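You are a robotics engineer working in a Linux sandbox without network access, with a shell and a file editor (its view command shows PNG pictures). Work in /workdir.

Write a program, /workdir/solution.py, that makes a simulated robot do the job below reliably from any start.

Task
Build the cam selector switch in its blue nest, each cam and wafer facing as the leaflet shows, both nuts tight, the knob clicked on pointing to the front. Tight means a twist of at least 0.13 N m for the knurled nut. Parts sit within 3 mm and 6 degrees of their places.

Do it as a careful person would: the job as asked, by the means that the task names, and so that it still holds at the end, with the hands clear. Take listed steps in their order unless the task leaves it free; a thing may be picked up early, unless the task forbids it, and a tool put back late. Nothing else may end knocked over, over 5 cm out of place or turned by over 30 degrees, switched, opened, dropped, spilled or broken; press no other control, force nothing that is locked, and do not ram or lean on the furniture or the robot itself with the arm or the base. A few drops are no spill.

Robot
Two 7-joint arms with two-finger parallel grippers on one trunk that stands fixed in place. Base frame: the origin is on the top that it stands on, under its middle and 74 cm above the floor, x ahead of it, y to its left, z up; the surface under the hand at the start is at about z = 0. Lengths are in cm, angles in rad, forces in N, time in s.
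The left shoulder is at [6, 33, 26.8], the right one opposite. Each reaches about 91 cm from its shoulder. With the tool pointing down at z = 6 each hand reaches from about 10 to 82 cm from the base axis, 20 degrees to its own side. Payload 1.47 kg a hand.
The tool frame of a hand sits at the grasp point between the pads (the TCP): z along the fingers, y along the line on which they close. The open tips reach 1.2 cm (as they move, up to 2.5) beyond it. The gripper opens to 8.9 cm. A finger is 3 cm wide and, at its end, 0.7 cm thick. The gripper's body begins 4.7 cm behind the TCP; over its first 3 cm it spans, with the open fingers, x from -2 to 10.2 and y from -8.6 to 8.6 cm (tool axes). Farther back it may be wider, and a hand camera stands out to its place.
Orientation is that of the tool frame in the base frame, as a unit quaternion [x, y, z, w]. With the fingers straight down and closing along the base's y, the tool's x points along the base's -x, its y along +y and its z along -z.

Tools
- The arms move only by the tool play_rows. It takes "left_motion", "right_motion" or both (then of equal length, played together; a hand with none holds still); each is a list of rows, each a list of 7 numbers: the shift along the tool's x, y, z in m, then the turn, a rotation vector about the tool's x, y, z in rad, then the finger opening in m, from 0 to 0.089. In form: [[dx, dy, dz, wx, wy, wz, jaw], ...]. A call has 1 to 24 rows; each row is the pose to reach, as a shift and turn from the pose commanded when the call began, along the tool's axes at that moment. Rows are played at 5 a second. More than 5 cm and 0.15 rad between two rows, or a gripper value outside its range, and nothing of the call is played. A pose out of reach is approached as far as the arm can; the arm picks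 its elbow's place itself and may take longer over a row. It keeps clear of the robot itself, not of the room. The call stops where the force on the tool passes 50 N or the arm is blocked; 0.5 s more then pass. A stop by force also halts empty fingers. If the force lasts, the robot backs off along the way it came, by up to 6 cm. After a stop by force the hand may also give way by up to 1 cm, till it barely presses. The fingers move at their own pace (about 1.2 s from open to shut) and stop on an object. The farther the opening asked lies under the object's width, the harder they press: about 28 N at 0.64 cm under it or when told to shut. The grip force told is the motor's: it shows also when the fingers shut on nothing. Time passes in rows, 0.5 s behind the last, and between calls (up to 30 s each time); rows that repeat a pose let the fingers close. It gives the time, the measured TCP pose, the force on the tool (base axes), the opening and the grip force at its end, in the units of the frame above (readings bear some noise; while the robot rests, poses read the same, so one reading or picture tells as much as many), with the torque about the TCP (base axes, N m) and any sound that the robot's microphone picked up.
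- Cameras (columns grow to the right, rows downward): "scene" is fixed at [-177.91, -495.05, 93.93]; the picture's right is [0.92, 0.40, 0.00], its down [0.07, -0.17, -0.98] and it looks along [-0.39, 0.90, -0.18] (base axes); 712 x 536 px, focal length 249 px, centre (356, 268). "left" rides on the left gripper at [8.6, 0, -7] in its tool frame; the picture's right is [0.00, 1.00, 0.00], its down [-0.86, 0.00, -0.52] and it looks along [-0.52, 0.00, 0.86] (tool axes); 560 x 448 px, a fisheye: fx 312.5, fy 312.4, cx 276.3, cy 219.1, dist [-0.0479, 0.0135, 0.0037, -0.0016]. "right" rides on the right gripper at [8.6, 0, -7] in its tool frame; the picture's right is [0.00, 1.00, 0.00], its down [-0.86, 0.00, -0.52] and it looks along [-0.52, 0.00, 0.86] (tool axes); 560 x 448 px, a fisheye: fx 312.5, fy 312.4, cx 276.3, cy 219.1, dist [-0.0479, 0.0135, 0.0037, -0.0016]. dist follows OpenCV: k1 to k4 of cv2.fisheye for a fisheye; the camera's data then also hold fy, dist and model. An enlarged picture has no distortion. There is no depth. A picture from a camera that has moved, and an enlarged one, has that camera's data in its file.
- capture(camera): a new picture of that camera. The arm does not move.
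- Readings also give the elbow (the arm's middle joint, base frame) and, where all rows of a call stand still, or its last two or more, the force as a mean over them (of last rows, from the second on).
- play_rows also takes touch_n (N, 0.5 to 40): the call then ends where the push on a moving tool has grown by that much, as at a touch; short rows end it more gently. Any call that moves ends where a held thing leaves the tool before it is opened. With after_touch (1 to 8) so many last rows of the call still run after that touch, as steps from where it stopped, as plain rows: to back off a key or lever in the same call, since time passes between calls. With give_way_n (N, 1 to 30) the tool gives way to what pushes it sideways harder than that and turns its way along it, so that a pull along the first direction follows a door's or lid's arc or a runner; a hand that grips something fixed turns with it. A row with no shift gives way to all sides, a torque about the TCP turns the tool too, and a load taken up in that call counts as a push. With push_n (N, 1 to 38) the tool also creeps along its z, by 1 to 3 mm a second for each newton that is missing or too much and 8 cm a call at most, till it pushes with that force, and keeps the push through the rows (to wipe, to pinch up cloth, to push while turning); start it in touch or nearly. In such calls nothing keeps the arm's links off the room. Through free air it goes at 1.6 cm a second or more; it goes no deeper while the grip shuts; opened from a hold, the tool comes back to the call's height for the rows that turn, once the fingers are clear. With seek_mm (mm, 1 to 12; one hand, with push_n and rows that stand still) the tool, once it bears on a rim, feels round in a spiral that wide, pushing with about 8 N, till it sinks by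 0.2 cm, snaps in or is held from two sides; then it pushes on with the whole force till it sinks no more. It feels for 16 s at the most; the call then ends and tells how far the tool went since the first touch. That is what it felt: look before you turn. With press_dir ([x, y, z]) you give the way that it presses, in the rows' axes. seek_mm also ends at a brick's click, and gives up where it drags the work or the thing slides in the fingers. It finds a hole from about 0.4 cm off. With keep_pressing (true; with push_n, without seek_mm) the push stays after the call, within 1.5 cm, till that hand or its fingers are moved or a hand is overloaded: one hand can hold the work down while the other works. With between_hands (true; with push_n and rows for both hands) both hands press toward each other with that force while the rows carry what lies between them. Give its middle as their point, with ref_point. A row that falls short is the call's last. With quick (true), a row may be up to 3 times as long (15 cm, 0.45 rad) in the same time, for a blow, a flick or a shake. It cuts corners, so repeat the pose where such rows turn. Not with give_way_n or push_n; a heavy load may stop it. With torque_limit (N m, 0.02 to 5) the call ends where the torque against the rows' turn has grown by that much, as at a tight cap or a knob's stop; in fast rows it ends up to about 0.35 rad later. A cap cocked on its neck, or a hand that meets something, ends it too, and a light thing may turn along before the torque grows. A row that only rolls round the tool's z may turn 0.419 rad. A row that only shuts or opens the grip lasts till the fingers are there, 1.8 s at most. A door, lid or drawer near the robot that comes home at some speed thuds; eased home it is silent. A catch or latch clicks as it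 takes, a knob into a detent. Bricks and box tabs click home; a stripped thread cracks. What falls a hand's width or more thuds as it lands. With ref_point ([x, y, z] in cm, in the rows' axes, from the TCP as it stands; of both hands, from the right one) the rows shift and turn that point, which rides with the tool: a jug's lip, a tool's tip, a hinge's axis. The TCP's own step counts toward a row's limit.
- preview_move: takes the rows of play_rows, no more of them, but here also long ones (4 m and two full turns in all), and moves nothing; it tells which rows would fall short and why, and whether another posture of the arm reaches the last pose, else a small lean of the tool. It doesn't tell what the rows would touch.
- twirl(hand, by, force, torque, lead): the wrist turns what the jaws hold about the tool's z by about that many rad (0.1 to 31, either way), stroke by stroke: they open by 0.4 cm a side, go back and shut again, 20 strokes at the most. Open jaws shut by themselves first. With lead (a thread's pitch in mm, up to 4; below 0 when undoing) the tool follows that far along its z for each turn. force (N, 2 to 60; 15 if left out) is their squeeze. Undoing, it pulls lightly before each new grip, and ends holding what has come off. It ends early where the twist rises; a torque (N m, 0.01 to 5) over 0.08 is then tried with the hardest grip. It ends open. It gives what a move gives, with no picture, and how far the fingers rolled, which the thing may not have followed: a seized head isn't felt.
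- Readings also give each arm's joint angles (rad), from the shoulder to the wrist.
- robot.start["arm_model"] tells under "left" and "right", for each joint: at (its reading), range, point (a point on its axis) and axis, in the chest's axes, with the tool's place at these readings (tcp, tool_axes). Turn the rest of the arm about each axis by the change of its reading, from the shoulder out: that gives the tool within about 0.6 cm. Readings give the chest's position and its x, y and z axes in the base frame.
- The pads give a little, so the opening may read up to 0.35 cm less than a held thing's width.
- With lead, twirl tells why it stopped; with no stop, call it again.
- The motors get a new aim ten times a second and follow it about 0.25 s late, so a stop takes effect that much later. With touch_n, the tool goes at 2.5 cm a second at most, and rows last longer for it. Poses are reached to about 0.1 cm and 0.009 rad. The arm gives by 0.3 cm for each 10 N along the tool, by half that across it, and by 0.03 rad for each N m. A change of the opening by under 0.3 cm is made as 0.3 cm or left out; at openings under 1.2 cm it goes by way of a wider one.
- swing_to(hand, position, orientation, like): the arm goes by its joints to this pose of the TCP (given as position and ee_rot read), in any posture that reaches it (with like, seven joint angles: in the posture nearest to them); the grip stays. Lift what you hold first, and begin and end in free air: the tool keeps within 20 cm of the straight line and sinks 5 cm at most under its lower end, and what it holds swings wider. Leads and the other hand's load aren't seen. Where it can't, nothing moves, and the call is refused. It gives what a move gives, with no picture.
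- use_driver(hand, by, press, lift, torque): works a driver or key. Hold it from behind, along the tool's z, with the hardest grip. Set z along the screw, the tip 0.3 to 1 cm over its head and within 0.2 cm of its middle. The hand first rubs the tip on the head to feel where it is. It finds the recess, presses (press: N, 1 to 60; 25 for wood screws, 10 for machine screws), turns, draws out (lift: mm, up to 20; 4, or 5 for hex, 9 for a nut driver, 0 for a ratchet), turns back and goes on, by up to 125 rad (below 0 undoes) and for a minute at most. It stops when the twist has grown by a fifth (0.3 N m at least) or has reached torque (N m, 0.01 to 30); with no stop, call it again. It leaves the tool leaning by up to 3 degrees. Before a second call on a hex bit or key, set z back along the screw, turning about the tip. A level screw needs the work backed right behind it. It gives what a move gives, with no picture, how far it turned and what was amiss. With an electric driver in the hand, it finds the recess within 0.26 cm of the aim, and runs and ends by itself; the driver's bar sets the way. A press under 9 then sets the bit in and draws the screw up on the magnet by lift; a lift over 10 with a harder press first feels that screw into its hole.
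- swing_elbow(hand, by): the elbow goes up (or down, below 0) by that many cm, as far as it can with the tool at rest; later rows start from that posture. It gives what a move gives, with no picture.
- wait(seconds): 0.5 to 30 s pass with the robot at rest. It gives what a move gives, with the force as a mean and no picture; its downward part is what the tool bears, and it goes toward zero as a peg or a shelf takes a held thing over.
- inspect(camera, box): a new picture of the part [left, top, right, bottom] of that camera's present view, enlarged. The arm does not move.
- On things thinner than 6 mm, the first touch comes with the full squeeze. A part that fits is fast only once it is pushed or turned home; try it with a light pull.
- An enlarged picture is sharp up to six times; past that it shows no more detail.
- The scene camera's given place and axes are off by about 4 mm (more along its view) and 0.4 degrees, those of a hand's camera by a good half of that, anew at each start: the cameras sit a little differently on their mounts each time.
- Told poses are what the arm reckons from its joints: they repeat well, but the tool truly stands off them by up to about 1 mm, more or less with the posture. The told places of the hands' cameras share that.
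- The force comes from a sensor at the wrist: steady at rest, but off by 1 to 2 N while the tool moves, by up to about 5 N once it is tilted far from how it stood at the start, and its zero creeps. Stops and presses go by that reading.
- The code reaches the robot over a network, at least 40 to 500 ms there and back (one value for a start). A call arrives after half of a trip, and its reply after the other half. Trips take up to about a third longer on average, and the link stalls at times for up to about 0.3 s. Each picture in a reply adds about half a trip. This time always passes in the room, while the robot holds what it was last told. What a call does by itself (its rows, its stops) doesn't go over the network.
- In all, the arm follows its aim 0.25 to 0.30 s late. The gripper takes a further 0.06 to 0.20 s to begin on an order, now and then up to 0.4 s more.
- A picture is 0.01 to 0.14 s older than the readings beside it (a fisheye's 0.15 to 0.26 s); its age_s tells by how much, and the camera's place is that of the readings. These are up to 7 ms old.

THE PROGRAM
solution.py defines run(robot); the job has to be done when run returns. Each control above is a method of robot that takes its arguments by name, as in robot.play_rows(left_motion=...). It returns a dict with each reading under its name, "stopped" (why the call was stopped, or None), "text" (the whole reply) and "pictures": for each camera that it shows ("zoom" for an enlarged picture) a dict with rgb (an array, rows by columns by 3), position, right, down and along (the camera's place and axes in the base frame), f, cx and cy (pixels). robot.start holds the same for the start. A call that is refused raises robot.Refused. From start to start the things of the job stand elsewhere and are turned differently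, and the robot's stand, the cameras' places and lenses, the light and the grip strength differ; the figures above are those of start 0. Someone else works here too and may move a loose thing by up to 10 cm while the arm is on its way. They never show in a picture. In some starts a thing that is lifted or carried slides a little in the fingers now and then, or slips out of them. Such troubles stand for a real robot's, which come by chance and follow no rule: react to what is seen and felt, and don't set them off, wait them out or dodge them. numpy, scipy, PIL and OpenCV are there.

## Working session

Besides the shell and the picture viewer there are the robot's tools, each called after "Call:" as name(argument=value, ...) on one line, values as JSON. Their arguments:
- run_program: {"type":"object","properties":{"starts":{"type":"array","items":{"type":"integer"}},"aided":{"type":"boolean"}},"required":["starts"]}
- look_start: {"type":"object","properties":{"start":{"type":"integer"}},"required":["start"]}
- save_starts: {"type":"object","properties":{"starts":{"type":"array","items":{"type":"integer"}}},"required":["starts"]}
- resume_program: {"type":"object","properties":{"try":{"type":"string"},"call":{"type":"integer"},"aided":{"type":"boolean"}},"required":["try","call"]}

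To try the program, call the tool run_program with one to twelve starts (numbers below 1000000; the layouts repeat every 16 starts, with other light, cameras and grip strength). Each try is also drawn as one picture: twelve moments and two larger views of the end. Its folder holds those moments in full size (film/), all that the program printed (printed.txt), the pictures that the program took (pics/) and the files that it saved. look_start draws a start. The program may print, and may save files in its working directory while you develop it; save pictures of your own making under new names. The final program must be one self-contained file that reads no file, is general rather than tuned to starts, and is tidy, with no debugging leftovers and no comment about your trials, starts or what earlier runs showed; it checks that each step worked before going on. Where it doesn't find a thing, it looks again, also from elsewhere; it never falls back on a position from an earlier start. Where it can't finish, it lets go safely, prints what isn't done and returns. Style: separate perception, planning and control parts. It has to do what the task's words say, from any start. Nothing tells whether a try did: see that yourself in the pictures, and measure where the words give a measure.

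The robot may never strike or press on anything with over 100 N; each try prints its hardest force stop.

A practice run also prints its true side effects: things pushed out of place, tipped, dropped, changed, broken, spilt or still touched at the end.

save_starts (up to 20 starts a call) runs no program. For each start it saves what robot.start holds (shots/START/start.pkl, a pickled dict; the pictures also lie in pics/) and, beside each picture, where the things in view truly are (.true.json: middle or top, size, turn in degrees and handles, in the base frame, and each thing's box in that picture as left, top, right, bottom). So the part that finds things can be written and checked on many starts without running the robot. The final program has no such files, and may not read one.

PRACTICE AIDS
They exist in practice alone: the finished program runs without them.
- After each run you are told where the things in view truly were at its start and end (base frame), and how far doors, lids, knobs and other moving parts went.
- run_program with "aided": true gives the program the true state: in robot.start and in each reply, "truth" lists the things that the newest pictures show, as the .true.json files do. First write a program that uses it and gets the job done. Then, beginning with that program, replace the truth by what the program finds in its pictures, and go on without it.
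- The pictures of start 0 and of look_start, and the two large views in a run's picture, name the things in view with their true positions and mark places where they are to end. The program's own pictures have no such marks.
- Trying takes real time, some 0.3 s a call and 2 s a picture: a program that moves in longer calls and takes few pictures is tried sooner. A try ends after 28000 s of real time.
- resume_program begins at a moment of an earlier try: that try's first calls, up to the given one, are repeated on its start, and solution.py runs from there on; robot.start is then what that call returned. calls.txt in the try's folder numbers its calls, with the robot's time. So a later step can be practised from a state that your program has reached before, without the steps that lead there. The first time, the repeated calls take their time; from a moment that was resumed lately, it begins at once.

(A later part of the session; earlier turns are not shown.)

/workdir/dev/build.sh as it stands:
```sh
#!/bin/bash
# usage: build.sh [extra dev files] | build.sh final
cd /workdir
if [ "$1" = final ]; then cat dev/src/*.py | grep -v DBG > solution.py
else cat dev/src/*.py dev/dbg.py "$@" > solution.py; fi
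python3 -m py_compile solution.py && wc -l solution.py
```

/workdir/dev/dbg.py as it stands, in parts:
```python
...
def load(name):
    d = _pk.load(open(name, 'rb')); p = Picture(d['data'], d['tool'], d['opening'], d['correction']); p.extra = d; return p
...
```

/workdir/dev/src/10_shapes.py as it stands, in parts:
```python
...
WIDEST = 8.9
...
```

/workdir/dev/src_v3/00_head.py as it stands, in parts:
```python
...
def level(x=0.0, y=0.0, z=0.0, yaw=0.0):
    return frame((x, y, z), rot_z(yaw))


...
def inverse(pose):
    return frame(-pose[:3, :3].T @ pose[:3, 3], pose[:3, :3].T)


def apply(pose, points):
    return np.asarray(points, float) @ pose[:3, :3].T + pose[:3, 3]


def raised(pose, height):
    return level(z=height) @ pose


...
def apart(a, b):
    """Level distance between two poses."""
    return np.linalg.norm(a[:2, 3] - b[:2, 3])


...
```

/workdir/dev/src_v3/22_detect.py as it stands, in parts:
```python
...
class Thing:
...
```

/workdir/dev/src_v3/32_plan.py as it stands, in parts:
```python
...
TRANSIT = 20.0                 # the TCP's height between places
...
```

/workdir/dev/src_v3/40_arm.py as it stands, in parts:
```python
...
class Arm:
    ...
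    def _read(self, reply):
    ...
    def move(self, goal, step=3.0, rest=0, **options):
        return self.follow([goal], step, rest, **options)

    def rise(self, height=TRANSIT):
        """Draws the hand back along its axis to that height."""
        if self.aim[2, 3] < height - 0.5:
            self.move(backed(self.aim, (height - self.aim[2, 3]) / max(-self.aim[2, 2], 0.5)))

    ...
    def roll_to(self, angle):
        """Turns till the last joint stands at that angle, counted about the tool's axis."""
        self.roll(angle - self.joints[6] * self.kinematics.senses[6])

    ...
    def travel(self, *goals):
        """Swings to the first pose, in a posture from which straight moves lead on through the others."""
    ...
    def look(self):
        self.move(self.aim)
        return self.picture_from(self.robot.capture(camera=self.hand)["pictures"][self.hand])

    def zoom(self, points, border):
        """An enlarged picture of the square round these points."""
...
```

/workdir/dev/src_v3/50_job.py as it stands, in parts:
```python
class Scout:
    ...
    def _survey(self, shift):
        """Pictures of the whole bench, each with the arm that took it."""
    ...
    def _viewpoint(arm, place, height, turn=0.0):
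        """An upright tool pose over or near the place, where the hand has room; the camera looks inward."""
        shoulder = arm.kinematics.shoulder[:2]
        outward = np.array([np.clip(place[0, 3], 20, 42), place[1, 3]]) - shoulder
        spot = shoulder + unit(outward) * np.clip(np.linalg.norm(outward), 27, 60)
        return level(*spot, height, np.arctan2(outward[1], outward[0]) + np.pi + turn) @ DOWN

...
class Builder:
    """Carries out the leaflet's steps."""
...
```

```bash
cd /workdir; cat dev/src/50_job.py
```

```text
class Scout:
    """Takes the cameras about to keep the scene up to date."""

    STATIONS = [(38, 47, np.pi), (24, 47, np.pi - 0.5), (24, 10, np.pi), (38, 16, 0.1)]
    SHIFTS = (0, 5, -5)

    def __init__(self, arms, scene):
        self.arms, self.scene = arms, scene

    def _survey(self, shift):
        """Pictures of the whole bench, each with the arm that took it."""
        pictures = []
        for arm in sorted(self.arms, key=lambda arm: arm.parked):
            arm.jaw = WIDEST
            for x, y, yaw in self.STATIONS:
                if arm.travel(level(x - abs(shift), (y + shift) * arm.side, 31, yaw * arm.side) @ DOWN):
                    pictures.append((arm, arm.look()))
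        return pictures

    @staticmethod
    def _viewpoint(arm, place, height, turn=0.0):
        """An upright tool pose over or near the place, where the hand has room; the camera looks inward."""
        shoulder = arm.kinematics.shoulder[:2]
        outward = np.array([np.clip(place[0, 3], 20, 42), place[1, 3]]) - shoulder
        spot = shoulder + unit(outward) * np.clip(np.linalg.norm(outward), 27, 60)
        return level(*spot, height, np.arctan2(outward[1], outward[0]) + np.pi + turn) @ DOWN

    def _calibrate(self, arm):
        """Finds how the camera sits on its mount, by rolling the hand over the nest."""
        nest = self.scene.named("nest")[0]
        high, low = (self._viewpoint(arm, nest.pose, height) for height in (TRANSIT, STUD_TOP + 1.7))
        if not arm.travel(high, low):
            return False
        views = []
        for height, rolls in ((high[2, 3], (0, -1.6, 1.6)), (low[2, 3], (1.6, -1.6))):
            arm.move(raised(arm.aim, height - arm.aim[2, 3]))
            views.append([])
            for roll in rolls:
                arm.roll_to(roll)
                arm.move(arm.aim)
                views[-1].append(arm.zoom(apply(nest.pose, nest.shape.corners), 0.8))
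        correction, fit = fit_camera(*views, nest.pose)
        log('calibrated', arm.hand, untwist(correction), show(fit.pose), fit.share)  # DBG
        if fit.share > 0.7:
            arm.correction, nest.pose = correction, fit.pose
        return fit.share > 0.7

    def prepare(self):
        """Finds the nest and the leaflet, calibrates both cameras, and finds the parts."""
        pictures = [(arm, arm.picture_from(arm.lens)) for arm in self.arms]
        for arm in self.arms:
            arm.rise(30)
        for shift in self.SHIFTS:
            pictures += self._survey(shift)
            if self.scene.find_furniture([picture for _, picture in pictures]):
                break
        else:
            raise Trouble("the nest or the leaflet was not found")
        for arm in sorted(self.arms, key=lambda arm: arm.parked):
            if not (self._calibrate(arm) or self._calibrate(arm)):
                raise Trouble(f"the {arm.hand} camera could not be calibrated")
        for arm, picture in pictures:
            picture.pose = picture.told @ arm.correction
        self.scene.find_parts([picture for _, picture in pictures])
        for k, (_, p) in enumerate(pictures): keep(p, 'survey%d' % k)  # DBG

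    def look_around(self, arm, place):
        """Finds the parts near a place anew, from several sides."""
        arm.rise()
        arm.jaw = WIDEST
        pictures = [arm.look()]
        pictures += [arm.look() for turn in (0.9, -0.9) if arm.travel(self._viewpoint(arm, place, 27, turn))]
        x, y = place[:2, 3]
        self.scene.find_parts(pictures, (x - 18, x + 18, y - 18, y + 18))
        for p in pictures: snap('around', p, bodies(self.scene.loose))  # DBG

    def loose_parts(self, name):
        """The loose parts of that name; if none is known, the bench is searched again."""
        for shift in (*self.SHIFTS, None):
            parts = [thing for thing in self.scene.loose if thing.name == name]
            if parts or shift is None:
                break
            pictures = [picture for _, picture in self._survey(shift)]
            self.scene.find_parts(pictures)
            self.scene.ruled_out.clear()
            for p in pictures: snap('search', p, bodies(self.scene.loose))  # DBG
        if not parts:
            raise Lost(f"no {name} was found")
        return parts


class Handler:
    """Picks parts up, keeps track of them in the fingers, and sets them down."""

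    def __init__(self, scene, planner, scout):
        self.scene, self.planner, self.scout = scene, planner, scout

    def _close_look(self, arm, part, grasp):
        """Measures the part from just above it; returns the tool's pose for the grasp."""
        others = self.scene.besides(part)
        arm.move(backed(part.pose @ grasp.hold, 3.5), rest=1)
        picture = arm.zoom(apply(part.pose, part.shape.corners), 1.0)
        fit = fit_lying([picture], part, bodies(others, part.pose, 12))
        log('  lying', show(fit.pose), 'share %.2f' % fit.share); snap('pick', picture, [(part.shape, fit.pose)])  # DBG
        if fit.share < 0.72:
            self.scene.loose.remove(part)
            self.scene.ruled_out.append(part)
            self.scout.look_around(arm, part.pose)
            raise Trouble(f"the {part.name} is not where it was seen")
        turned, part.pose = abs(wrap(yaw_of(fit.pose) - yaw_of(part.pose))), fit.pose
        tool = part.pose @ grasp.hold
        if turned > 0.4 or Room(grasp.width, grasp.opening).nearest(tool, others)[0] < 0:
            raise Trouble(f"the {part.name} needs another grasp")
        if not arm.can_move([tool]):
            self.planner.failed.append((arm, tool))
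            raise Trouble(f"the {arm.hand} arm does not get down to the {part.name}")
        return tool

    def pick(self, plan):
        arm, part, grasp = plan.arm, plan.part, plan.grasp
        log('PICK', part.name, arm.hand, show(part.pose), 'hold', show(grasp.hold @ DOWN), 'lean', grasp.lean, 'cost %.1f' % plan.cost)  # DBG
        tool = part.pose @ grasp.hold
        arm.rise()
        arm.set_jaw(grasp.opening)
        if not arm.travel(at_transit(tool), tool):
            self.planner.failed.append((arm, tool))
            raise Trouble(f"the {arm.hand} arm did not get to the {part.name}")
        tool = self._close_look(arm, part, grasp)
        arrived = arm.move(backed(tool, 2.5)) and arm.move(tool, step=0.3, touch_n=5)
        if arrived:
            arm.set_jaw(0)
        if not arrived or not 0.7 * grasp.width - 0.1 < arm.opening < grasp.width + 0.25:
            self.planner.failed.append((arm, tool))
            arm.set_jaw(grasp.opening)
            self.scout.look_around(arm, part.pose)
            raise Trouble(f"the fingers did not get round the {part.name}")
        arm.load, arm.grasp, arm.hold = part, grasp, centred(inverse(part.pose) @ arm.tool, grasp.hold)
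        self.scene.loose.remove(part)
        back = -unit(arm.aim[:3, 2] * (1, 1, 0))
        lifts = [frame(out * back + (0, 0, up)) @ arm.aim for out, up in ((0, 3.0), (2, 3.0), (4, 2.5), (5, 1.5))]
        arm.move(next((lift for lift in lifts if arm.can_move([lift])), backed(arm.aim, 3.5)), step=0.75)
        self.check_load(arm)

    @staticmethod
    def check_load(arm):
        if "left the tool" in (arm.stopped or ""):
            arm.move(arm.aim, rest=8)
        if arm.opening < 0.4 * arm.grasp.width:
            part, arm.load = arm.load, None
            print('DBG slipped', part.name, show(arm.tool), 't %.0f' % arm.reply['clock'])
            raise Slip(f"the {part.name} slipped out of the fingers", arm)

    def measure_load(self, arm, picture):
        """Finds how the part sits in the fingers; tells whether it was seen there."""
        fit = fit_held(picture, arm.load, arm.hold, bodies(self.scene.built))
        log('  held', 'share %.2f' % fit.share, 'change', untwist(arm.hold @ inverse(picture.tool) @ fit.pose), 'dev', fit.deviations)  # DBG
        if np.abs(untwist(arm.hold @ inverse(picture.tool) @ fit.pose) / [.2, .2, .2, .05, .05, .05]).max() > 1: print('DBG slid', arm.load.name, untwist(arm.hold @ inverse(picture.tool) @ fit.pose), '%.2f' % fit.share)
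        if fit.share > 0.6:
            arm.hold = inverse(fit.pose) @ arm.tool
        else: snap('heldbad', picture, [(arm.load.shape, fit.pose)])  # DBG
        return fit.share > 0.6

    @staticmethod
    def let_go(arm):
        """Opens the fingers, or shuts them again where something blocks them; tells whether the part is free."""
        pose, held = arm.load_pose, arm.opening
        arm.set_jaw(arm.grasp.release)
        if arm.opening < held + 0.15:
            arm.set_jaw(0)
            print('DBG blocked', arm.load.name)
            return False
        arm.load.pose, arm.load = pose, None
        return True

    def put_down(self, arm, places):
        """Sets the held part on the bench, at the first of the places that the arm gets to."""
        part = arm.load
        for place in places:
            tool = place @ arm.hold
            arrived = arm.carry(raised(tool, 3), tool) and arm.move(arm.aim)
            self.check_load(arm)
            if arrived:
                self.measure_load(arm, arm.zoom(apply(arm.load_pose, arm.load.shape.corners), 1.0))
                arm.move(raised(place @ arm.hold, 1.0), step=1.0)
                arm.move(raised(place @ arm.hold, -0.1), step=0.2, touch_n=3)
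                self.check_load(arm)
                if self.let_go(arm):
                    self.scene.loose.append(part)
                    arm.rise()
                    return
            self.planner.failed.append((arm, tool))
        raise Trouble(f"the {part.name} could not be set down")

    def move_aside(self, things):
        """Takes the first of the things that can be taken to an open spot."""
        for thing in things:
            plan = self.planner.relocation(thing)
            if plan:
                self.pick(plan)
                self.put_down(plan.arm, [plan.target])
                return
        self.scout.look_around(min(self.scout.arms, key=lambda arm: arm.parked), things[0].pose)
        raise Trouble(f"the {things[0].name} is out of reach")

    def unload(self, arm):
        """Sets down what is still in the fingers: on an open spot, or else where it was taken from."""
        self.put_down(arm, self.planner.set_down_places(arm)[:4] + [arm.load.pose])


class Builder:
    """Carries out the leaflet's steps."""

    NUT_OPENING = 2.4
    NUT_PITCH = 0.08
    # Shifts in the tool frame to try after a catch; first along x, where its camera judges least well.
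    NUDGES = np.array([(0, 0), (-1, 0), (1, 0), (0, 0.7), (0, -0.7)])

    def __init__(self, robot):
        kinematics = {hand: Kinematics(robot.start, hand) for hand in ("left", "right")}
        self.scene = Scene([one.shoulder for one in kinematics.values()])
        self.arms = left, right = [Arm(robot, hand, one, self.scene) for hand, one in kinematics.items()]
        left.partner, right.partner = right, left
        self.planner = Planner(self.scene, self.arms)
        self.scout = Scout(self.arms, self.scene)
        self.handler = Handler(self.scene, self.planner, self.scout)

    @property
    def anchor(self):
        """The thing that the next part's seat is measured from."""
        return self.scene.built[0] if self.scene.built else self.scene.named("nest")[0]

    # ---- setting a part on

    def _line_up(self, arm, seat, height):
        """Holds the part at that height over its seat, and measures both till they agree."""
        anchor, shape = self.anchor, arm.load.shape
        top = anchor.shape.corners[anchor.shape.corners[:, 2] > anchor.shape.high[2] - 3]
        rigid = [anchor] + [thing for thing in self.scene.built if thing.kind == "nut"]
        for _ in range(4):
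            over = raised(anchor.pose @ seat, height) @ arm.hold
            arm.move(over, rest=1)
            self.handler.check_load(arm)
            picture = arm.zoom(np.r_[apply(anchor.pose, top), apply(arm.load_pose, shape.corners)], 0.9)
            if not self.handler.measure_load(arm, picture):
                continue
            others = bodies(thing for thing in self.scene.built if thing not in rigid) + [(shape, arm.load_pose)]
            fit = fit_group(picture, bodies(rigid), others, (0.15, 0.15, 0.08, 0.005, 0.005, 0.025), 0.4,
                            apply(anchor.pose, (0, 0, anchor.shape.high[2])))
            log('  anchor', show(fit.pose), 'share %.2f' % fit.share, 'dev', fit.deviations); snap('over', picture, [others[-1]] + [(t.shape, fit.pose @ inverse(anchor.pose) @ t.pose) for t in rigid], others)  # DBG
            if fit.share > 0.6:
                self.scene.move_anchor(anchor, fit.pose)
                change = untwist(inverse(over) @ raised(anchor.pose @ seat, height) @ arm.hold)
                if np.linalg.norm(change[:3]) < 0.5 and np.linalg.norm(change[3:]) < 0.06:
                    return
        raise Trouble(f"the {arm.load.name} could not be lined up")

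    def _lower(self, arm, seat, spread):
        """Lowers the part along its seat's axis; where it catches, tries that far aside. Tells whether it got down."""
        left, last, rest = np.subtract(DESCENTS[arm.load.kind], (seat[2, 3], seat[2, 3], 0))
        target = self.anchor.pose @ seat
        lift = release_height(Room(arm.grasp.width, arm.grasp.release), target @ arm.hold, self.scene.things)[0]
        if lift is None:
            raise Trouble(f"there is no room to let go of the {arm.load.name}")
        end = max(lift, rest - 0.25) if rest else lift
        arm.heard_snap = False
        for nudge in self.NUDGES * spread:
            tool = target @ arm.hold @ level(*nudge)
            arm.move(raised(tool, left + 0.5), step=1.0)
            if arm.move(raised(tool, max(min(last, left) - 0.6, end)), step=0.1, touch_n=4) and last - 0.6 > end:
                arm.move(raised(tool, end), step=0.3, touch_n=7)
            self.handler.check_load(arm)
            left = (inverse(target) @ arm.load_pose)[2, 3]
            log('  lift', lift, 'left %.2f' % left, 'side', (inverse(target) @ arm.load_pose)[:2, 3], 'nudge', nudge)  # DBG
            if left < max(lift, rest) + 0.25:
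                return True
            print('DBG caught', arm.load.name, '%.2f' % left, nudge)
        return False

    def _set_on(self, arm, seat):
        """Brings the held part onto its seat; where it catches, it is lifted and measured anew."""
        height = DESCENTS[arm.load.kind][0] - seat[2, 3] + 1.5
        tool = self.anchor.pose @ seat @ arm.hold
        arrived = arm.carry(raised(tool, height), raised(tool, 1))
        self.handler.check_load(arm)
        if not arrived:
            self.planner.failed.append((arm, tool))
            raise Trouble(f"the {arm.hand} arm did not get to the nest")
        for spread in (0.09, 0.16):
            self._line_up(arm, seat, height)
            if self._lower(arm, seat, spread) and self.handler.let_go(arm):
                return
            arm.move(raised(arm.aim, height - (inverse(self.anchor.pose @ seat) @ arm.load_pose)[2, 3]), step=0.5)
        raise Trouble(f"the {arm.load.name} did not go on")

    def _inspect(self, arm, part, target):
        """A fit of the part near its seat, from a picture taken above it."""
        arm.move(raised(arm.aim, max(0.0, NEST_TOP + SHAFT_TOP + 3.5 - arm.aim[2, 3])))
        arm.jaw = WIDEST
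        arm.move(arm.aim, rest=2)
        picture = arm.zoom(apply(target, part.shape.corners), 1.0)
        others = bodies(thing for thing in self.scene.built if thing is not part)
        fit = fit_pose([picture], part.shape, target, (0.1, 0.1, 0.3, 0.01, 0.01, 0.08 * (part.kind != "nut")), 0.5, others)
        log('  seated', 'share %.2f' % fit.share, untwist(inverse(target) @ fit.pose)); snap('seat', picture, [(part.shape, fit.pose)], others)  # DBG
        return fit

    def _sits(self, arm, part, target, least):
        """Whether at least that share of the part's edges shows at its seat."""
        fit = self._inspect(arm, part, target)
        off = untwist(inverse(target) @ fit.pose)
        part.pose = flattened(fit.pose) if part.kind == "base" else target
        return fit.share > least and np.linalg.norm(off[:3]) < 0.35 and (abs(off[5]) < 0.1 or part.kind == "knob")

    # ---- fastening

    def _regrip(self, arm, roll):
        """Opens, rolls back to that angle and shuts on the nut; returns the twist that reads as none."""
        arm.set_jaw(self.NUT_OPENING)
        arm.roll_to(roll)
        zero = arm.moment[2]
        arm.set_jaw(0)
        if arm.opening < 1.5:
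            raise Trouble("the nut is not on its stud")
        return zero

    def _screw_down(self, arm, nut):
        """Turns the nut down its stud in long strokes, then tightens it while reading the twist."""
        arm.move(level(*nut.pose[:2, 3], arm.tool[2, 3], yaw_of(arm.aim @ DOWN)) @ DOWN)
        lowest = arm.aim[2, 3] - 0.55
        for _ in range(16):
            self._regrip(arm, -2.75)
            arm.roll(5.5, np.clip(arm.aim[2, 3] - lowest, 0, self.NUT_PITCH * 5.5 / (2 * np.pi)), torque_limit=0.08)
            if arm.stopped and self._tighten(arm):
                arm.set_jaw(self.NUT_OPENING)
                return
        arm.set_jaw(self.NUT_OPENING)
        raise Trouble("a nut did not get tight")

    def _tighten(self, arm):
        """Turns the nut on in small steps; tells whether it bears well over the twist that is asked."""
        twists = []
        for _ in range(3):
            zero = self._regrip(arm, -1.5)
            for _ in range(14):
                arm.roll(0.1)
                twists = sorted(twists + [arm.moment[2] - zero])
                if len(twists) > 2 and twists[-2] > 0.185:
                    print('DBG tight', len(twists), np.array(twists[-4:]))
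                    return True
            if twists[-2] < 0.08:
                break
        print('DBG twists', len(twists), np.array(twists[-4:]))
        return twists[-2] > 0.15

    @staticmethod
    def _on_knob(arm, knob, height, turn=0.0):
        """An upright tool pose on the knob's axis with the pointer between the fingers, or turned from that."""
        yaw = yaw_of(arm.aim @ DOWN)
        yaw += wrap(2 * (yaw_of(knob.pose) + np.pi / 2 + turn - yaw)) / 2
        return level(*knob.pose[:2, 3], knob.pose[2, 3] + height, yaw) @ DOWN

    def _press_home(self, arm, knob):
        """Presses on the knob with a finger tip on either side of its pointer, till it snaps in."""
        top = self._on_knob(arm, knob, KNOB_HEIGHT + tip_reach(1.3))
        arm.move(raised(top, 1.2))
        arm.set_jaw(1.3)
        unloaded = arm.force[2]
        arm.move(raised(top, -0.3), step=0.1, touch_n=4)
        for _ in range(14):
            if arm.heard_snap or arm.force[2] - unloaded > 41 or not arm.move(raised(arm.aim, -0.12)):
                break
        print('DBG pressed', arm.force, arm.heard_snap)
        arm.move(raised(top, 1.2), step=0.5)

    def _point_to_front(self, arm, knob):
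        """Measures the pointer and, where it is off within the knob's play, turns it back."""
        for _ in range(3):
            fit = self._inspect(arm, knob, knob.pose)
            off = wrap(yaw_of(fit.pose) - yaw_of(knob.pose))
            if fit.share > 0.6 and abs(off) < 0.04:
                return
            if fit.share > 0.6:
                print('DBG knob off', off)
                grip = self._on_knob(arm, knob, 0.7 + tip_reach(3.6), off + np.pi / 20)
                arm.set_jaw(4.6)
                if arm.move(raised(grip, 2.0)) and arm.move(grip, step=0.5, touch_n=4):
                    arm.set_jaw(0)
                    arm.roll(off)
                    arm.set_jaw(4.6)
        raise Lost("the knob was not seen to point to the front")

    def _click_on(self, arm, knob):
        for _ in range(3):
            if not arm.heard_snap:
                self._press_home(arm, knob)
        if not arm.heard_snap:
            raise Lost("the knob did not click")
        self._point_to_front(arm, knob)

    # ---- the steps

    def _plan(self, step, attempt):
        """The transfer for a step; or None, after a thing was first moved to where it is easier to take."""
        targets = [self.anchor.pose @ step.seat @ level(yaw=2 * np.pi * k / step.turns) for k in range(step.turns)]
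        parts = sorted(self.scout.loose_parts(step.name), key=lambda part: apart(part.pose, self.anchor.pose))
        blocking = self.planner.lying_on(parts[0], targets[0])
        for part in () if blocking else parts:
            nut = part.kind == "nut"
            plan = self.planner.transfer(part, targets, 14 + 4 * attempt, 0.0 if nut else 0.25, nut)
            if plan:
                return plan
        self.handler.move_aside(blocking or parts)
        return None

    def _build_in(self, plan):
        arm, part, seat = plan.arm, plan.part, inverse(self.anchor.pose) @ plan.target
        self.handler.pick(plan)
        try:
            self._set_on(arm, seat)
            least = 0.6
        except Slip:
            part.pose, least = arm.load_pose, 0.85
            if apart(part.pose, self.anchor.pose @ seat) > 1 or part.kind == "nut":
                raise
        if part.kind == "nut":
            self._screw_down(arm, part)
        if not self._sits(arm, part, self.anchor.pose @ seat, least):
            raise Slip(f"the {part.name} is not at its seat", arm)
        self.scene.built.append(part)
        if part.kind == "knob":
            self._click_on(arm, part)
        print('DBG', part.name, 'seated', '%.0f s' % arm.reply['clock'])

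    def _recover(self, trouble):
        """Frees the hands after something went wrong, and looks for a part that fell."""
        print(f"Trying again: {trouble}.")
        log(f"TROUBLE {trouble}")  # DBG
        if isinstance(trouble, Slip):
            self.scout.look_around(trouble.arm, trouble.arm.tool)
        for arm in self.arms:
            if arm.load:
                try:
                    self.handler.unload(arm)
                except Slip as slip:
                    self._recover(slip)

    def _carry_out(self, step):
        for attempt in range(12):
            try:
                plan = self._plan(step, attempt)
                if plan:
                    return self._build_in(plan)
            except Trouble as trouble:
                self._recover(trouble)
        raise Lost(f"the {step.name} could not be built in")

    def run(self):
        try:
            self.scout.prepare()
            for step in STEPS:
                self._carry_out(step)
            print("The switch is built.")
        except (Trouble, Lost) as trouble:
            missing = [step.name for step in STEPS[len(self.scene.built):]]
            print(f"Not finished: {trouble}. Still to go on: {', '.join(missing) or 'nothing'}.")
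        for arm in self.arms:
            if arm.load:
                arm.move(raised(arm.aim, -arm.load_pose[2, 3]), step=0.4, touch_n=3)
                self.handler.let_go(arm)
            arm.park()


def run(robot):
    Builder(robot).run()
```

```bash
cd /workdir; ls runs | grep ^030; for d in runs/030_start*; do echo "== $d"; grep -v "DBG caught\|seated\|DBG slid\|DBG tight\|DBG pressed" $d/printed.txt | cut -c1-150 | tail -n 8; grep STATE $d/log.txt | tail -n 3 | tr '\n' ';'; echo; done; cat dev/exp6.py; ls runs/030_start80 | head -30
```

```text
030_start80
030_start81
030_start82
030_start83
030_start85
030_start87
030_start88
030_start89
030_start91
030_start92
== runs/030_start80
Trying again: the yellow cam is not where it was seen.
Trying again: the yellow cam is not where it was seen.
Trying again: the yellow cam is out of reach.
Trying again: the yellow cam needs another grasp.
Trying again: the yellow cam is out of reach.
Trying again: the yellow cam is not where it was seen.
Trying again: the yellow cam is not where it was seen.
Not finished: the yellow cam could not be built in. Still to go on: yellow cam, wafer, blue cam, wafer, green cam, wafer, plate, nut, nut, knob.
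STATE 1 182.8;STATE 2 266.9;STATE 3 337.1;
== runs/030_start81
Trying again: the base is not where it was seen.
Trying again: the base is not where it was seen.
Trying again: the base is not where it was seen.
Trying again: the base is not where it was seen.
Trying again: the base is not where it was seen.
Trying again: the base is not where it was seen.
Trying again: the base is not where it was seen.
Not finished: the base could not be built in. Still to go on: base, red cam, wafer, yellow cam, wafer, blue cam, wafer, green cam, wafer, plate, nut, 
STATE 1 146.1;
== runs/030_start82
Trying again: the nut is not on its stud.
Trying again: the nut did not go on.
Trying again: the nut did not go on.
DBG slipped nut [30.370 -16.710 15.630 | yaw 70.46 tilt 0.07 -0.09] t 1439
Trying again: the nut slipped out of the fingers.
Trying again: the nut is not on its stud.
Trying again: the nut is not where it was seen.
Not finished: no nut was found. Still to go on: nut, knob.
STATE 10 922.3;STATE 11 1003.3;STATE 12 1438.7;
== runs/030_start83
Trying again: the wafer did not go on.
Trying again: the wafer did not go on.
Trying again: the wafer did not go on.
Trying again: the wafer did not go on.
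Trying again: the wafer did not go on.
Trying again: the wafer did not go on.
Trying again: the wafer did not go on.
Not finished: the wafer could not be built in. Still to go on: wafer, yellow cam, wafer, blue cam, wafer, green cam, wafer, plate, nut, nut, knob.
STATE 1 198.7;STATE 2 324.7;
== runs/030_start85
Trying again: the blue cam needs another grasp.
Trying again: the blue cam is not where it was seen.
Trying again: the fingers did not get round the blue cam.
Trying again: the fingers did not get round the blue cam.
Trying again: the blue cam needs another grasp.
Trying again: the blue cam is not where it was seen.
Trying again: the blue cam is out of reach.
Not finished: the blue cam could not be built in. Still to go on: blue cam, wafer, green cam, wafer, plate, nut, nut, knob.
STATE 5 503.3;STATE 6 573.2;STATE 7 660.9;
== runs/030_start87
Trying again: the blue cam is not where it was seen.
Trying again: the blue cam is not where it was seen.
Trying again: the blue cam is not where it was seen.
Trying again: the blue cam is not where it was seen.
Trying again: the blue cam is not where it was seen.
Trying again: the blue cam is not where it was seen.
Trying again: the blue cam is not where it was seen.
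Not finished: the blue cam could not be built in. Still to go on: blue cam, wafer, green cam, wafer, plate, nut, nut, knob.
STATE 4 345.3;STATE 5 417.8;STATE 6 483.9;
== runs/030_start88
Trying again: the yellow cam is not where it was seen.
Trying again: the yellow cam is out of reach.
Trying again: the yellow cam is not where it was seen.
Trying again: the yellow cam is not where it was seen.
Trying again: the yellow cam needs another grasp.
Trying again: the yellow cam is out of reach.
Trying again: the yellow cam needs another grasp.
Not finished: the yellow cam could not be built in. Still to go on: yellow cam, wafer, blue cam, wafer, green cam, wafer, plate, nut, nut, knob.
STATE 3 247.4;STATE 4 373.4;STATE 5 451.0;
== runs/030_start89
Trying again: the green cam is out of reach.
Trying again: the green cam is out of reach.
Trying again: the green cam is out of reach.
Trying again: the green cam is out of reach.
Trying again: the green cam is out of reach.
Trying again: the green cam is out of reach.
Trying again: the green cam is out of reach.
Not finished: the green cam could not be built in. Still to go on: green cam, wafer, plate, nut, nut, knob.
STATE 6 614.8;STATE 7 700.0;STATE 8 795.0;
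== runs/030_start91
Trying again: the yellow cam is out of reach.
Trying again: the yellow cam needs another grasp.
Trying again: the yellow cam is out of reach.
Trying again: the yellow cam is not where it was seen.
Trying again: the yellow cam needs another grasp.
Trying again: the yellow cam is out of reach.
Trying again: the yellow cam is not where it was seen.
Not finished: the yellow cam could not be built in. Still to go on: yellow cam, wafer, blue cam, wafer, green cam, wafer, plate, nut, nut, knob.
STATE 1 207.0;STATE 2 288.1;STATE 3 360.4;
== runs/030_start92
Trying again: the yellow cam needs another grasp.
Trying again: the yellow cam is out of reach.
Trying again: the yellow cam needs another grasp.
Trying again: the yellow cam is out of reach.
Trying again: the yellow cam needs another grasp.
Trying again: the yellow cam is out of reach.
Trying again: the yellow cam needs another grasp.
Not finished: the yellow cam could not be built in. Still to go on: yellow cam, wafer, blue cam, wafer, green cam, wafer, plate, nut, nut, knob.
STATE 1 201.1;STATE 2 310.6;STATE 3 401.9;


def run(robot):
    class S: things = []
    class K: senses = np.ones(7)
    robot.start.setdefault("pictures", {}).setdefault("right", None)
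    arm = Arm(robot, "right", K, S)
    def say(t): print(t, show(arm.tool), arm.force, arm.moment, arm.opening, arm.reply['clock'], arm.sounds)
    arm.set_jaw(4.6); say('start')
    grip = level(30.5, -3.0, 10.0 + 3.03, np.radians(-83 + 81)) @ DOWN
    arm.move(raised(grip, 3)); arm.move(grip, step=0.5, touch_n=4); arm.set_jaw(0); say('shut')
    for k in range(3):
        arm.move(arm.aim @ level(yaw=np.radians(3)), rest=1); say('turn')
    arm.set_jaw(4.6); say('open'); arm.move(raised(arm.aim, 3.0))
calls.txt
film
film.png
log.txt
pics
printed.txt
s001_pick.jpg
s001_pick.pkl
s002_seat.jpg
s002_seat.pkl
s003_pick.jpg
s003_pick.pkl
s004_around.jpg
s004_around.pkl
s005_around.jpg
s005_around.pkl
s006_around.jpg
s006_around.pkl
s007_pick.jpg
s007_pick.pkl
s008_over.jpg
s008_over.pkl
s009_seat.jpg
s009_seat.pkl
s010_pick.jpg
s010_pick.pkl
s011_around.jpg
s011_around.pkl
s012_around.jpg
s012_around.pkl
```

```bash
cd /workdir; head -n 5 runs/030_start80/calls.txt | cut -c1-200; grep -n "337\." runs/030_start80/calls.txt | cut -c1-200; python3 - <<'E'
import pickle,glob,re
for d in sorted(glob.glob('runs/030_start*')):
    calls=open(d+'/calls.txt').read().splitlines()
    for f in sorted(glob.glob(d+'/state*.pkl')):
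        s=pickle.load(open(f,'rb'))
        hit=[c.split()[0] for c in calls if re.search(r'\b%.1f\b'%s['clock'],c)]
        print(f[5:],s['clock'],s['hand'],s['text'][:40],hit)
E
```

```text
1 1.2 s play_rows
2 5.1 s swing_to
3 8.3 s swing_to
4 9.2 s play_rows
5 9.3 s capture
200:200 337.1 s play_rows
030_start80/state01.pkl 182.8 left the red cam slipped out of the fingers ['104']
030_start80/state02.pkl 266.9 left the wafer slipped out of the fingers ['151']
030_start80/state03.pkl 337.1 right the yellow cam slipped out of the finger ['200']
030_start81/state01.pkl 146.1 left the base slipped out of the fingers ['84']
030_start82/state01.pkl 155.0 left the base slipped out of the fingers ['86']
030_start82/state02.pkl 230.4 left the red cam slipped out of the fingers ['133']
030_start82/state03.pkl 328.0 right the wafer slipped out of the fingers ['176']
030_start82/state04.pkl 404.2 right the yellow cam slipped out of the finger ['223']
030_start82/state05.pkl 475.9 right the wafer slipped out of the fingers ['269']
030_start82/state06.pkl 555.8 right the blue cam slipped out of the fingers ['316']
030_start82/state07.pkl 662.0 right the wafer slipped out of the fingers ['381']
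030_start82/state08.pkl 743.0 right the green cam slipped out of the fingers ['428']
030_start82/state09.pkl 825.5 left the wafer slipped out of the fingers ['477']
030_start82/state10.pkl 922.3 left the plate slipped out of the fingers ['530']
030_start82/state11.pkl 1003.3 right the nut slipped out of the fingers ['576']
030_start82/state12.pkl 1438.7 left the nut slipped out of the fingers ['826']
030_start83/state01.pkl 198.7 left the red cam slipped out of the fingers ['133']
030_start83/state02.pkl 324.7 right the wafer is not at its seat ['201']
030_start85/state01.pkl 134.8 left the base slipped out of the fingers ['85']
030_start85/state02.pkl 194.8 left the red cam slipped out of the fingers ['131']
030_start85/state03.pkl 331.7 right the red cam slipped out of the fingers ['191']
030_start85/state04.pkl 424.9 right the wafer slipped out of the fingers ['243']
030_start85/state05.pkl 503.3 left the yellow cam slipped out of the finger ['293']
030_start85/state06.pkl 573.2 left the wafer slipped out of the fingers ['339']
030_start85/state07.pkl 660.9 left the blue cam slipped out of the fingers ['392']
030_start87/state01.pkl 124.7 left the base slipped out of the fingers ['85']
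030_start87/state02.pkl 192.2 right the red cam slipped out of the fingers ['133']
030_start87/state03.pkl 261.7 right the wafer slipped out of the fingers ['179']
030_start87/state04.pkl 345.3 right the yellow cam slipped out of the finger ['232']
030_start87/state05.pkl 417.8 right the wafer slipped out of the fingers ['279']
030_start87/state06.pkl 483.9 right the blue cam slipped out of the fingers ['326']
030_start88/state01.pkl 138.5 right the base slipped out of the fingers ['86']
030_start88/state02.pkl 171.2 right the base slipped out of the fingers ['109']
030_start88/state03.pkl 247.4 right the red cam slipped out of the fingers ['160']
030_start88/state04.pkl 373.4 left the wafer slipped out of the fingers ['229']
030_start88/state05.pkl 451.0 right the yellow cam slipped out of the finger ['278']
030_start89/state01.pkl 155.6 left the base slipped out of the fingers ['85']
030_start89/state02.pkl 234.8 left the red cam slipped out of the fingers ['131']
030_start89/state03.pkl 350.1 left the wafer slipped out of the fingers ['182']
030_start89/state04.pkl 439.9 right the yellow cam slipped out of the finger ['231']
030_start89/state05.pkl 529.5 left the wafer slipped out of the fingers ['280']
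030_start89/state06.pkl 614.8 left the blue cam slipped out of the fingers ['329']
030_start89/state07.pkl 700.0 right the wafer slipped out of the fingers ['378']
030_start89/state08.pkl 795.0 left the green cam slipped out of the fingers ['429']
030_start91/state01.pkl 207.0 right the red cam slipped out of the fingers ['132']
030_start91/state02.pkl 288.1 right the wafer slipped out of the fingers ['178']
030_start91/state03.pkl 360.4 right the yellow cam slipped out of the finger ['225']
030_start92/state01.pkl 201.1 right the red cam slipped out of the fingers ['136']
030_start92/state02.pkl 310.6 right the wafer slipped out of the fingers ['201']
030_start92/state03.pkl 401.9 right the yellow cam slipped out of the finger ['266']
```

```bash
cd /workdir; ls runs/030_start80/pics | head -5; ls runs/030_start80 | tail -n 5; cat dev/sn.py; ls dev; ls shots | head -30; python3 -c "
import json;d=json.load(open('shots/0/pics/000_left.true.json'));print(json.dumps(d)[:1500])" 2>&1 | head; ls shots/0 shots/0/pics
```

```text
000_left.json
000_left.png
000_right.json
000_right.png
000_scene.json
survey5.pkl
survey6.pkl
survey7.pkl
survey8.pkl
survey9.pkl
import sys, glob, cv2, numpy as np
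# usage: sn.py size cols files...
size, cols = int(sys.argv[1]), int(sys.argv[2]); ims = []
for f in sys.argv[3:]:
    im = cv2.imread(f); k = size / max(im.shape[:2]); im = cv2.resize(im, None, fx=k, fy=k, interpolation=cv2.INTER_AREA if k < 1 else cv2.INTER_CUBIC)
    cv2.putText(im, '/'.join(f.split('/')[-2:])[4:-4], (4, 14), 0, 0.45, (0, 0, 255), 1); ims.append(im)
h = max(i.shape[0] for i in ims); w = max(i.shape[1] for i in ims)
W = np.zeros((h * ((len(ims) + cols - 1) // cols), w * cols, 3), np.uint8)
for k, i in enumerate(ims): W[k // cols * h:k // cols * h + i.shape[0], k % cols * w:k % cols * w + i.shape[1]] = i
cv2.imwrite('/tmp/a.png', W)
build.sh
data.py
dbg.py
dims.py
dims_parts.py
drop.py
env.py
exp1.py
exp2.py
exp3.py
exp4.py
exp5.py
exp5b.py
exp6.py
kin0.py
lib0.py
mont.py
rect.py
scene0.pkl
scene1.pkl
scene10.pkl
scene11.pkl
scene12.pkl
scene13.pkl
scene14.pkl
scene15.pkl
scene2.pkl
scene3.pkl
scene4.pkl
scene5.pkl
scene6.pkl
scene7.pkl
scene8.pkl
scene9.pkl
sn.py
src
src_v1
src_v2
src_v3
sub.py
test_carry.py
test_detect.py
test_fit.py
test_plan.py
0
1
10
11
12
13
14
15
2
3
4
5
6
7
8
9
{"time_s": 0.0, "things": [{"name": "oven thermostat", "centre": [14.8, -2.4, 5.1], "size": [8.2, 7.4, 10.2], "yaw": -31.0, "tilt": 0, "foot_top_z": [0.0, 10.2], "box": [107, -102, 221, -1]}, {"name": "red switch cam", "centre": [31.9, -17.7, 0.5], "size": [3.0, 2.3, 1.1], "yaw": 26.0, "tilt": 0, "foot_top_z": [0.0, 1.1], "box": [63, 84, 86, 110]}, {"name": "contact wafer", "centre": [15.1, 20.1, 0.5], "size": [8.2, 5.9, 1.1], "yaw": -85.0, "tilt": 0, "foot_top_z": [0.0, 1.1], "box": [322, -74, 409, -15]}, {"name": "yellow switch cam", "centre": [35.0, -32.6, 0.5], "size": [3.0, 2.3, 1.1], "yaw": -46.0, "tilt": 0, "foot_top_z": [0.0, 1.1], "box": [8, 121, 23, 141]}, {"name":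 "contact wafer", "centre": [41.6, 20.5, 0.5], "size": [8.2, 5.9, 1.1], "yaw": -60.0, "tilt": 0, "foot_top_z": [0.0, 1.1], "box": [322, 121, 395, 189]}, {"name": "blue switch cam", "centre": [19.3, -32.1, 0.5], "size": [3.0, 2.3, 1.1], "yaw": -85.0, "tilt": 0, "foot_top_z": [0.0, 1.1], "box": [-7, 26, 17, 54]}, {"name": "contact wafer", "centre": [25.4, 42.2, 0.5], "size": [8.2, 5.9, 1.1], "yaw": -139.0, "tilt": 0, "foot_top_z": [0.0, 1.1], "box": [471, 20, 532, 104]}, {"name": "green switch cam", "centre": [30.4, -26.4, 0.5], "size": [3.0, 2.3, 1.1], "yaw": -168.0, "tilt": 0, "foot_top_z": [0.0, 1.1], "box": [24, 85, 45, 111]}, {"name": "contact wafer", "centre": [44.8, 40.4, 0.5], "size": [8.2, 5.9, 1.1], "yaw": -109.0, "tilt": 0, "foot_top_z": [0.0, 1.1], "box": [445, 155, 498, 208]}, {"name": "selector
shots/0:
pics
start.pkl

shots/0/pics:
000_left.json
000_left.png
000_left.true.json
000_right.json
000_right.png
000_right.true.json
000_scene.json
000_scene.png
000_scene.true.json
```

```bash
cd /workdir; cat > dev/resume.py <<'E'


# ---- practice harness: goes on from a saved state
def restore(robot):
    import glob
    files = [f for f in glob.glob('/workdir/runs/*/state*.pkl')]
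    states = [_pk.load(open(f, 'rb')) for f in files]
    def miss(s): return abs(s['clock'] - robot.start['clock']) + np.abs(np.subtract(s['things']['fixed'][0][2][:2, 3], 0)).sum() * 0
    k = int(np.argmin([miss(s) for s in states])); s = states[k]
    print('DBG state', files[k], s['clock'], robot.start['clock'])
    now, robot.start = robot.start, s['start']
    b = Builder(robot)
    for key, things in s['things'].items():
        setattr(b.scene, key, [Thing(*t) for t in things])
    for arm, (correction, parked, jaw) in zip(b.arms, s['arms']):
        arm._read(now); arm.aim, arm.correction, arm.parked, arm.jaw = arm.tool, correction, parked, jaw
    b.start0 = s['start']
    return b, [a for a in b.arms if a.hand == s['hand']][0], s
E
cat > dev/exp7.py <<'E'


def run(robot):
    b, arm, s = restore(robot)
    out = dict(state=s, around=[], survey=[], zooms={})
    def pack(p): return dict(data=p.data, tool=p.tool, opening=p.opening, correction=inverse(p.told) @ p.pose)
    place = arm.tool
    arm.rise(); arm.jaw = WIDEST
    ps = [arm.look()] + [arm.look() for turn in (0.9, -0.9) if arm.travel(b.scout._viewpoint(arm, place, 27, turn))]
    out['around'] = [pack(p) for p in ps]; out['place'] = place
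    out['survey'] = [pack(p) for _, p in b.scout._survey(0)]
    truth = robot.capture(camera='scene').get('truth')
    things = truth['things'] if isinstance(truth, dict) else truth
    if isinstance(things, dict): things = list(things.values())[0]
    out['truth'] = things
    seen = {}
    for a in b.arms:
        t = a.reply.get('truth')
    for t in things:
        if t.get('tilt', 0) > 3: print('DBG tilted', t)
    for t in things:
        if t.get('tilt', 0) > 3 and t['centre'][2] > -5:
            spot = level(*t['centre'])
            a = min(b.arms, key=lambda a: apart(level(*a.kinematics.shoulder), spot))
            if a.travel(b.scout._viewpoint(a, spot, TRANSIT), b.scout._viewpoint(a, spot, 15)):
                a.move(raised(a.aim, -5))
                views = []
                for roll in (0, -2.1, 2.1):
                    a.roll_to(roll); a.move(a.aim)
                    views.append(pack(a.zoom(apply(spot, [(0.5, -0.5, 0)]), max(t['size']) / 2 + 2.5)))
                out['zooms'][t['name'] + str(t['centre'])] = (t, views)
    _pk.dump(out, open('case.pkl', 'wb'))
E
dev/build.sh dev/resume.py dev/exp7.py
```

```text
2002 solution.py
```

Call:
resume_program(try="030_start80", call=200, aided=true)

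```text
start 80: the program ran to its end; ended at 421 s after 64 calls; force stops 0; side effects: none; picture: runs/031_start80/film.png
truly, at the start (base frame, cm): oven thermostat middle [14.8, -2.4, 5.1], turned -31.0 degrees; red switch cam middle [31.9, -17.7, 0.5], turned 26.0 degrees; contact wafer middle [15.1, 20.1, 0.5], turned -85.0 degrees; yellow switch cam middle [35.0, -32.6, 0.5], turned -46.0 degrees; contact wafer middle [41.6, 20.5, 0.5], turned -60.0 degrees; blue switch cam middle [19.3, -32.1, 0.5], turned -85.0 degrees; contact wafer middle [25.4, 42.2, 0.5], turned -139.0 degrees; green switch cam middle [30.4, -26.4, 0.5], turned -168.0 degrees; contact wafer middle [44.8, 40.4, 0.5], turned -109.0 degrees; selector front plate middle [29.9, 13.3, 0.7], turned 180.0 degrees; knurled nut middle [21.5, -13.0, 0.6], turned -128.0 degrees; knurled nut middle [44.2, -19.5, 0.6], turned -96.0 degrees; selector knob middle [25.1, -43.4, 1.0], turned 48.0 degrees; selector switch leaflet middle [60.2, -8.8, 13.3], turned -90.0 degrees
truly, at the end (base frame, cm): oven thermostat middle [30.7, -3.0, 6.3], turned -89.0 degrees; red switch cam middle [30.2, -3.0, 4.6], turned -179.0 degrees; contact wafer middle [15.1, 20.1, 0.5], turned -85.0 degrees; yellow switch cam middle [32.9, -20.0, 1.0], turned 67.0 degrees; contact wafer middle [30.0, -3.1, 4.6], turned -90.0 degrees; blue switch cam middle [19.3, -32.1, 0.5], turned -85.0 degrees; contact wafer middle [25.4, 42.2, 0.5], turned -139.0 degrees; green switch cam middle [30.4, -26.4, 0.5], turned -168.0 degrees; contact wafer middle [44.8, 40.4, 0.5], turned -109.0 degrees; selector front plate middle [29.9, 13.3, 0.7], turned 180.0 degrees; knurled nut middle [21.5, -13.0,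 0.6], turned -128.0 degrees; knurled nut middle [44.2, -19.5, 0.6], turned -96.0 degrees; selector knob middle [25.1, -43.4, 1.0], turned 48.0 degrees; selector switch leaflet middle [60.2, -8.8, 13.3], turned -90.0 degrees
DBG state /workdir/runs/030_start80/state03.pkl 337.1 337.1
DBG tilted {'name': 'red switch cam', 'centre': [30.2, -3.0, 4.6], 'size': [3.0, 2.3, 1.1], 'yaw': -179.0, 'tilt': 180, 'foot_top_z': [4.1, 5.2]}
DBG tilted {'name': 'yellow switch cam', 'centre': [32.9, -20.0, 1.0], 'size': [3.0, 2.3, 1.1], 'yaw': 67.0, 'tilt': 90, 'foot_top_z': [-0.8, 2.7]}
```

Call:
resume_program(try="030_start81", call=84, aided=true)

```text
start 81: the program ran to its end; ended at 220 s after 48 calls; force stops 0; side effects: none; picture: runs/032_start81/film.png
truly, at the start (base frame, cm): oven thermostat middle [13.9, -7.8, 5.1], turned -141.0 degrees; red switch cam middle [20.7, -24.2, 0.5], turned -13.0 degrees; contact wafer middle [24.0, 7.6, 0.5], turned -95.0 degrees; yellow switch cam middle [33.4, -43.8, 0.5], turned 171.0 degrees; contact wafer middle [34.2, 6.3, 0.5], turned -101.0 degrees; blue switch cam middle [13.2, -45.5, 0.5], turned -79.0 degrees; contact wafer middle [22.1, 20.2, 0.5], turned -113.0 degrees; green switch cam middle [27.5, -41.1, 0.5], turned 52.0 degrees; contact wafer middle [37.3, 23.2, 0.5], turned -82.0 degrees; selector front plate middle [42.4, -16.9, 0.7], turned -68.0 degrees; knurled nut middle [34.4, -25.7, 0.6], turned -108.0 degrees; knurled nut middle [26.4, -35.1, 0.6], turned -128.0 degrees; selector knob middle [41.0, -53.7, 1.0], turned -118.0 degrees; selector switch leaflet middle [59.8, -20.7, 13.3], turned -94.0 degrees
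truly, at the end (base frame, cm): oven thermostat middle [10.1, -3.9, 2.0], turned -120.0 degrees; red switch cam middle [20.7, -24.2, 0.5], turned -13.0 degrees; contact wafer middle [24.0, 7.6, 0.5], turned -95.0 degrees; yellow switch cam middle [33.4, -43.8, 0.5], turned 171.0 degrees; contact wafer middle [34.2, 6.3, 0.5], turned -101.0 degrees; contact wafer middle [22.1, 20.2, 0.5], turned -113.0 degrees; green switch cam middle [27.5, -41.1, 0.5], turned 52.0 degrees; contact wafer middle [37.3, 23.2, 0.5], turned -82.0 degrees; selector front plate middle [42.4, -16.9, 0.7], turned -68.0 degrees; knurled nut middle [34.4, -25.7, 0.6], turned -108.0 degrees; knurled nut middle [26.4, -35.1, 0.6], turned -128.0 degrees; selector knob middle [41.0, -53.7, 1.0], turned -118.0 degrees; selector switch leaflet middle [59.8, -20.7, 13.3], turned -94.0 degrees
DBG state /workdir/runs/030_start81/state01.pkl 146.1 146.1
DBG tilted {'name': 'oven thermostat', 'centre': [10.1, -3.9, 2.0], 'size': [8.2, 7.4, 10.2], 'yaw': -120.0, 'tilt': 109, 'foot_top_z': [-3.1, 7.2]}
```

Call:
resume_program(try="030_start82", call=576, aided=true)

```text
start 82: the program ran to its end; ended at 1088 s after 51 calls; force stops 0; side effects: none; picture: runs/033_start82/film.png
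truly, at the start (base frame, cm): oven thermostat middle [30.6, -2.1, 5.1], turned 80.0 degrees; red switch cam middle [15.1, -32.4, 0.5], turned -84.0 degrees; contact wafer middle [13.4, 4.2, 0.5], turned -171.0 degrees; yellow switch cam middle [37.8, -41.4, 0.5], turned 5.0 degrees; contact wafer middle [32.7, 11.6, 0.5], turned -115.0 degrees; blue switch cam middle [16.9, -38.4, 0.5], turned -56.0 degrees; contact wafer middle [18.8, 19.9, 0.5], turned -107.0 degrees; green switch cam middle [19.8, -44.0, 0.5], turned -82.0 degrees; contact wafer middle [51.3, 22.1, 0.5], turned -49.0 degrees; selector front plate middle [14.4, -17.0, 0.7], turned -105.0 degrees; knurled nut middle [42.7, -26.8, 0.6], turned -58.0 degrees; knurled nut middle [35.9, -33.7, 0.6], turned -64.0 degrees; selector knob middle [18.3, -62.0, 1.0], turned 64.0 degrees; selector switch leaflet middle [60.1, -24.7, 13.3], turned -92.0 degrees
truly, at the end (base frame, cm): oven thermostat middle [30.7, -18.1, 6.3], turned -90.0 degrees; contact wafer middle [30.0, -18.1, 4.6], turned -90.0 degrees; contact wafer middle [30.0, -18.1, 5.7], turned -90.0 degrees; contact wafer middle [30.0, -18.1, 6.8], turned -90.0 degrees; contact wafer middle [30.0, -18.1, 7.9], turned -90.0 degrees; selector front plate middle [30.5, -18.1, 9.2], turned -90.0 degrees; knurled nut middle [38.5, -19.3, 0.6], turned -140.0 degrees; knurled nut middle [35.9, -33.7, 0.6], turned -64.0 degrees; selector switch leaflet middle [60.1, -24.7, 13.3], turned -92.0 degrees
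DBG state /workdir/runs/030_start82/state11.pkl 1003.3 1003.3
DBG tilted {'name': 'knurled nut', 'centre': [38.5, -19.3, 0.6], 'size': [2.0, 2.0, 1.1], 'yaw': -140.0, 'tilt': 180, 'foot_top_z': [0.0, 1.1]}
```

Call:
resume_program(try="030_start83", call=201, aided=true)

```text
start 83: the program ran to its end; ended at 408 s after 64 calls; force stops 0; side effects: none; picture: runs/034_start83/film.png
truly, at the start (base frame, cm): oven thermostat middle [18.5, -6.3, 5.1], turned 55.0 degrees; red switch cam middle [14.4, -28.1, 0.5], turned -38.0 degrees; contact wafer middle [19.1, 6.0, 0.5], turned 117.0 degrees; yellow switch cam middle [40.5, -43.1, 0.5], turned -36.0 degrees; contact wafer middle [30.8, 10.0, 0.5], turned -102.0 degrees; blue switch cam middle [14.8, -35.6, 0.5], turned 83.0 degrees; contact wafer middle [13.7, 18.3, 0.5], turned 51.0 degrees; green switch cam middle [22.3, -39.0, 0.5], turned 104.0 degrees; contact wafer middle [53.4, 22.7, 0.5], turned -120.0 degrees; selector front plate middle [36.4, -2.7, 1.3], turned 83.0 degrees; knurled nut middle [21.7, -24.2, 0.6], turned -91.0 degrees; knurled nut middle [29.6, -32.0, 0.6], turned -127.0 degrees; selector knob middle [41.4, -49.9, 1.0], turned 76.0 degrees; selector switch leaflet middle [59.2, -23.2, 13.3], turned -84.0 degrees
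truly, at the end (base frame, cm): oven thermostat middle [30.7, -13.0, 6.3], turned -90.0 degrees; red switch cam middle [30.2, -13.0, 4.6], turned -179.0 degrees; contact wafer middle [30.1, -11.4, 5.2], turned -90.0 degrees; yellow switch cam middle [40.5, -43.1, 0.5], turned -36.0 degrees; contact wafer middle [30.8, 10.0, 0.5], turned -102.0 degrees; blue switch cam middle [14.8, -35.6, 0.5], turned 83.0 degrees; contact wafer middle [13.7, 18.3, 0.5], turned 51.0 degrees; green switch cam middle [22.3, -39.0, 0.5], turned 104.0 degrees; contact wafer middle [53.4, 22.7, 0.5], turned -120.0 degrees; selector front plate middle [36.4, -2.7, 1.3], turned 83.0 degrees; knurled nut middle [21.7, -24.2, 0.6], turned -91.0 degrees; knurled nut middle [29.6, -32.0, 0.6], turned -127.0 degrees; selector knob middle [41.4, -49.9, 1.0], turned 76.0 degrees; selector switch leaflet middle [59.2, -23.2, 13.3], turned -84.0 degrees
DBG state /workdir/runs/030_start83/state02.pkl 324.7 324.7
DBG tilted {'name': 'contact wafer', 'centre': [30.1, -11.4, 5.2], 'size': [8.2, 5.9, 1.1], 'yaw': -90.0, 'tilt': 12, 'foot_top_z': [3.8, 6.6]}
DBG tilted {'name': 'selector front plate', 'centre': [36.4, -2.7, 1.3], 'size': [8.2, 4.9, 1.5], 'yaw': 83.0, 'tilt': 9, 'foot_top_z': [0.0, 2.7]}
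```

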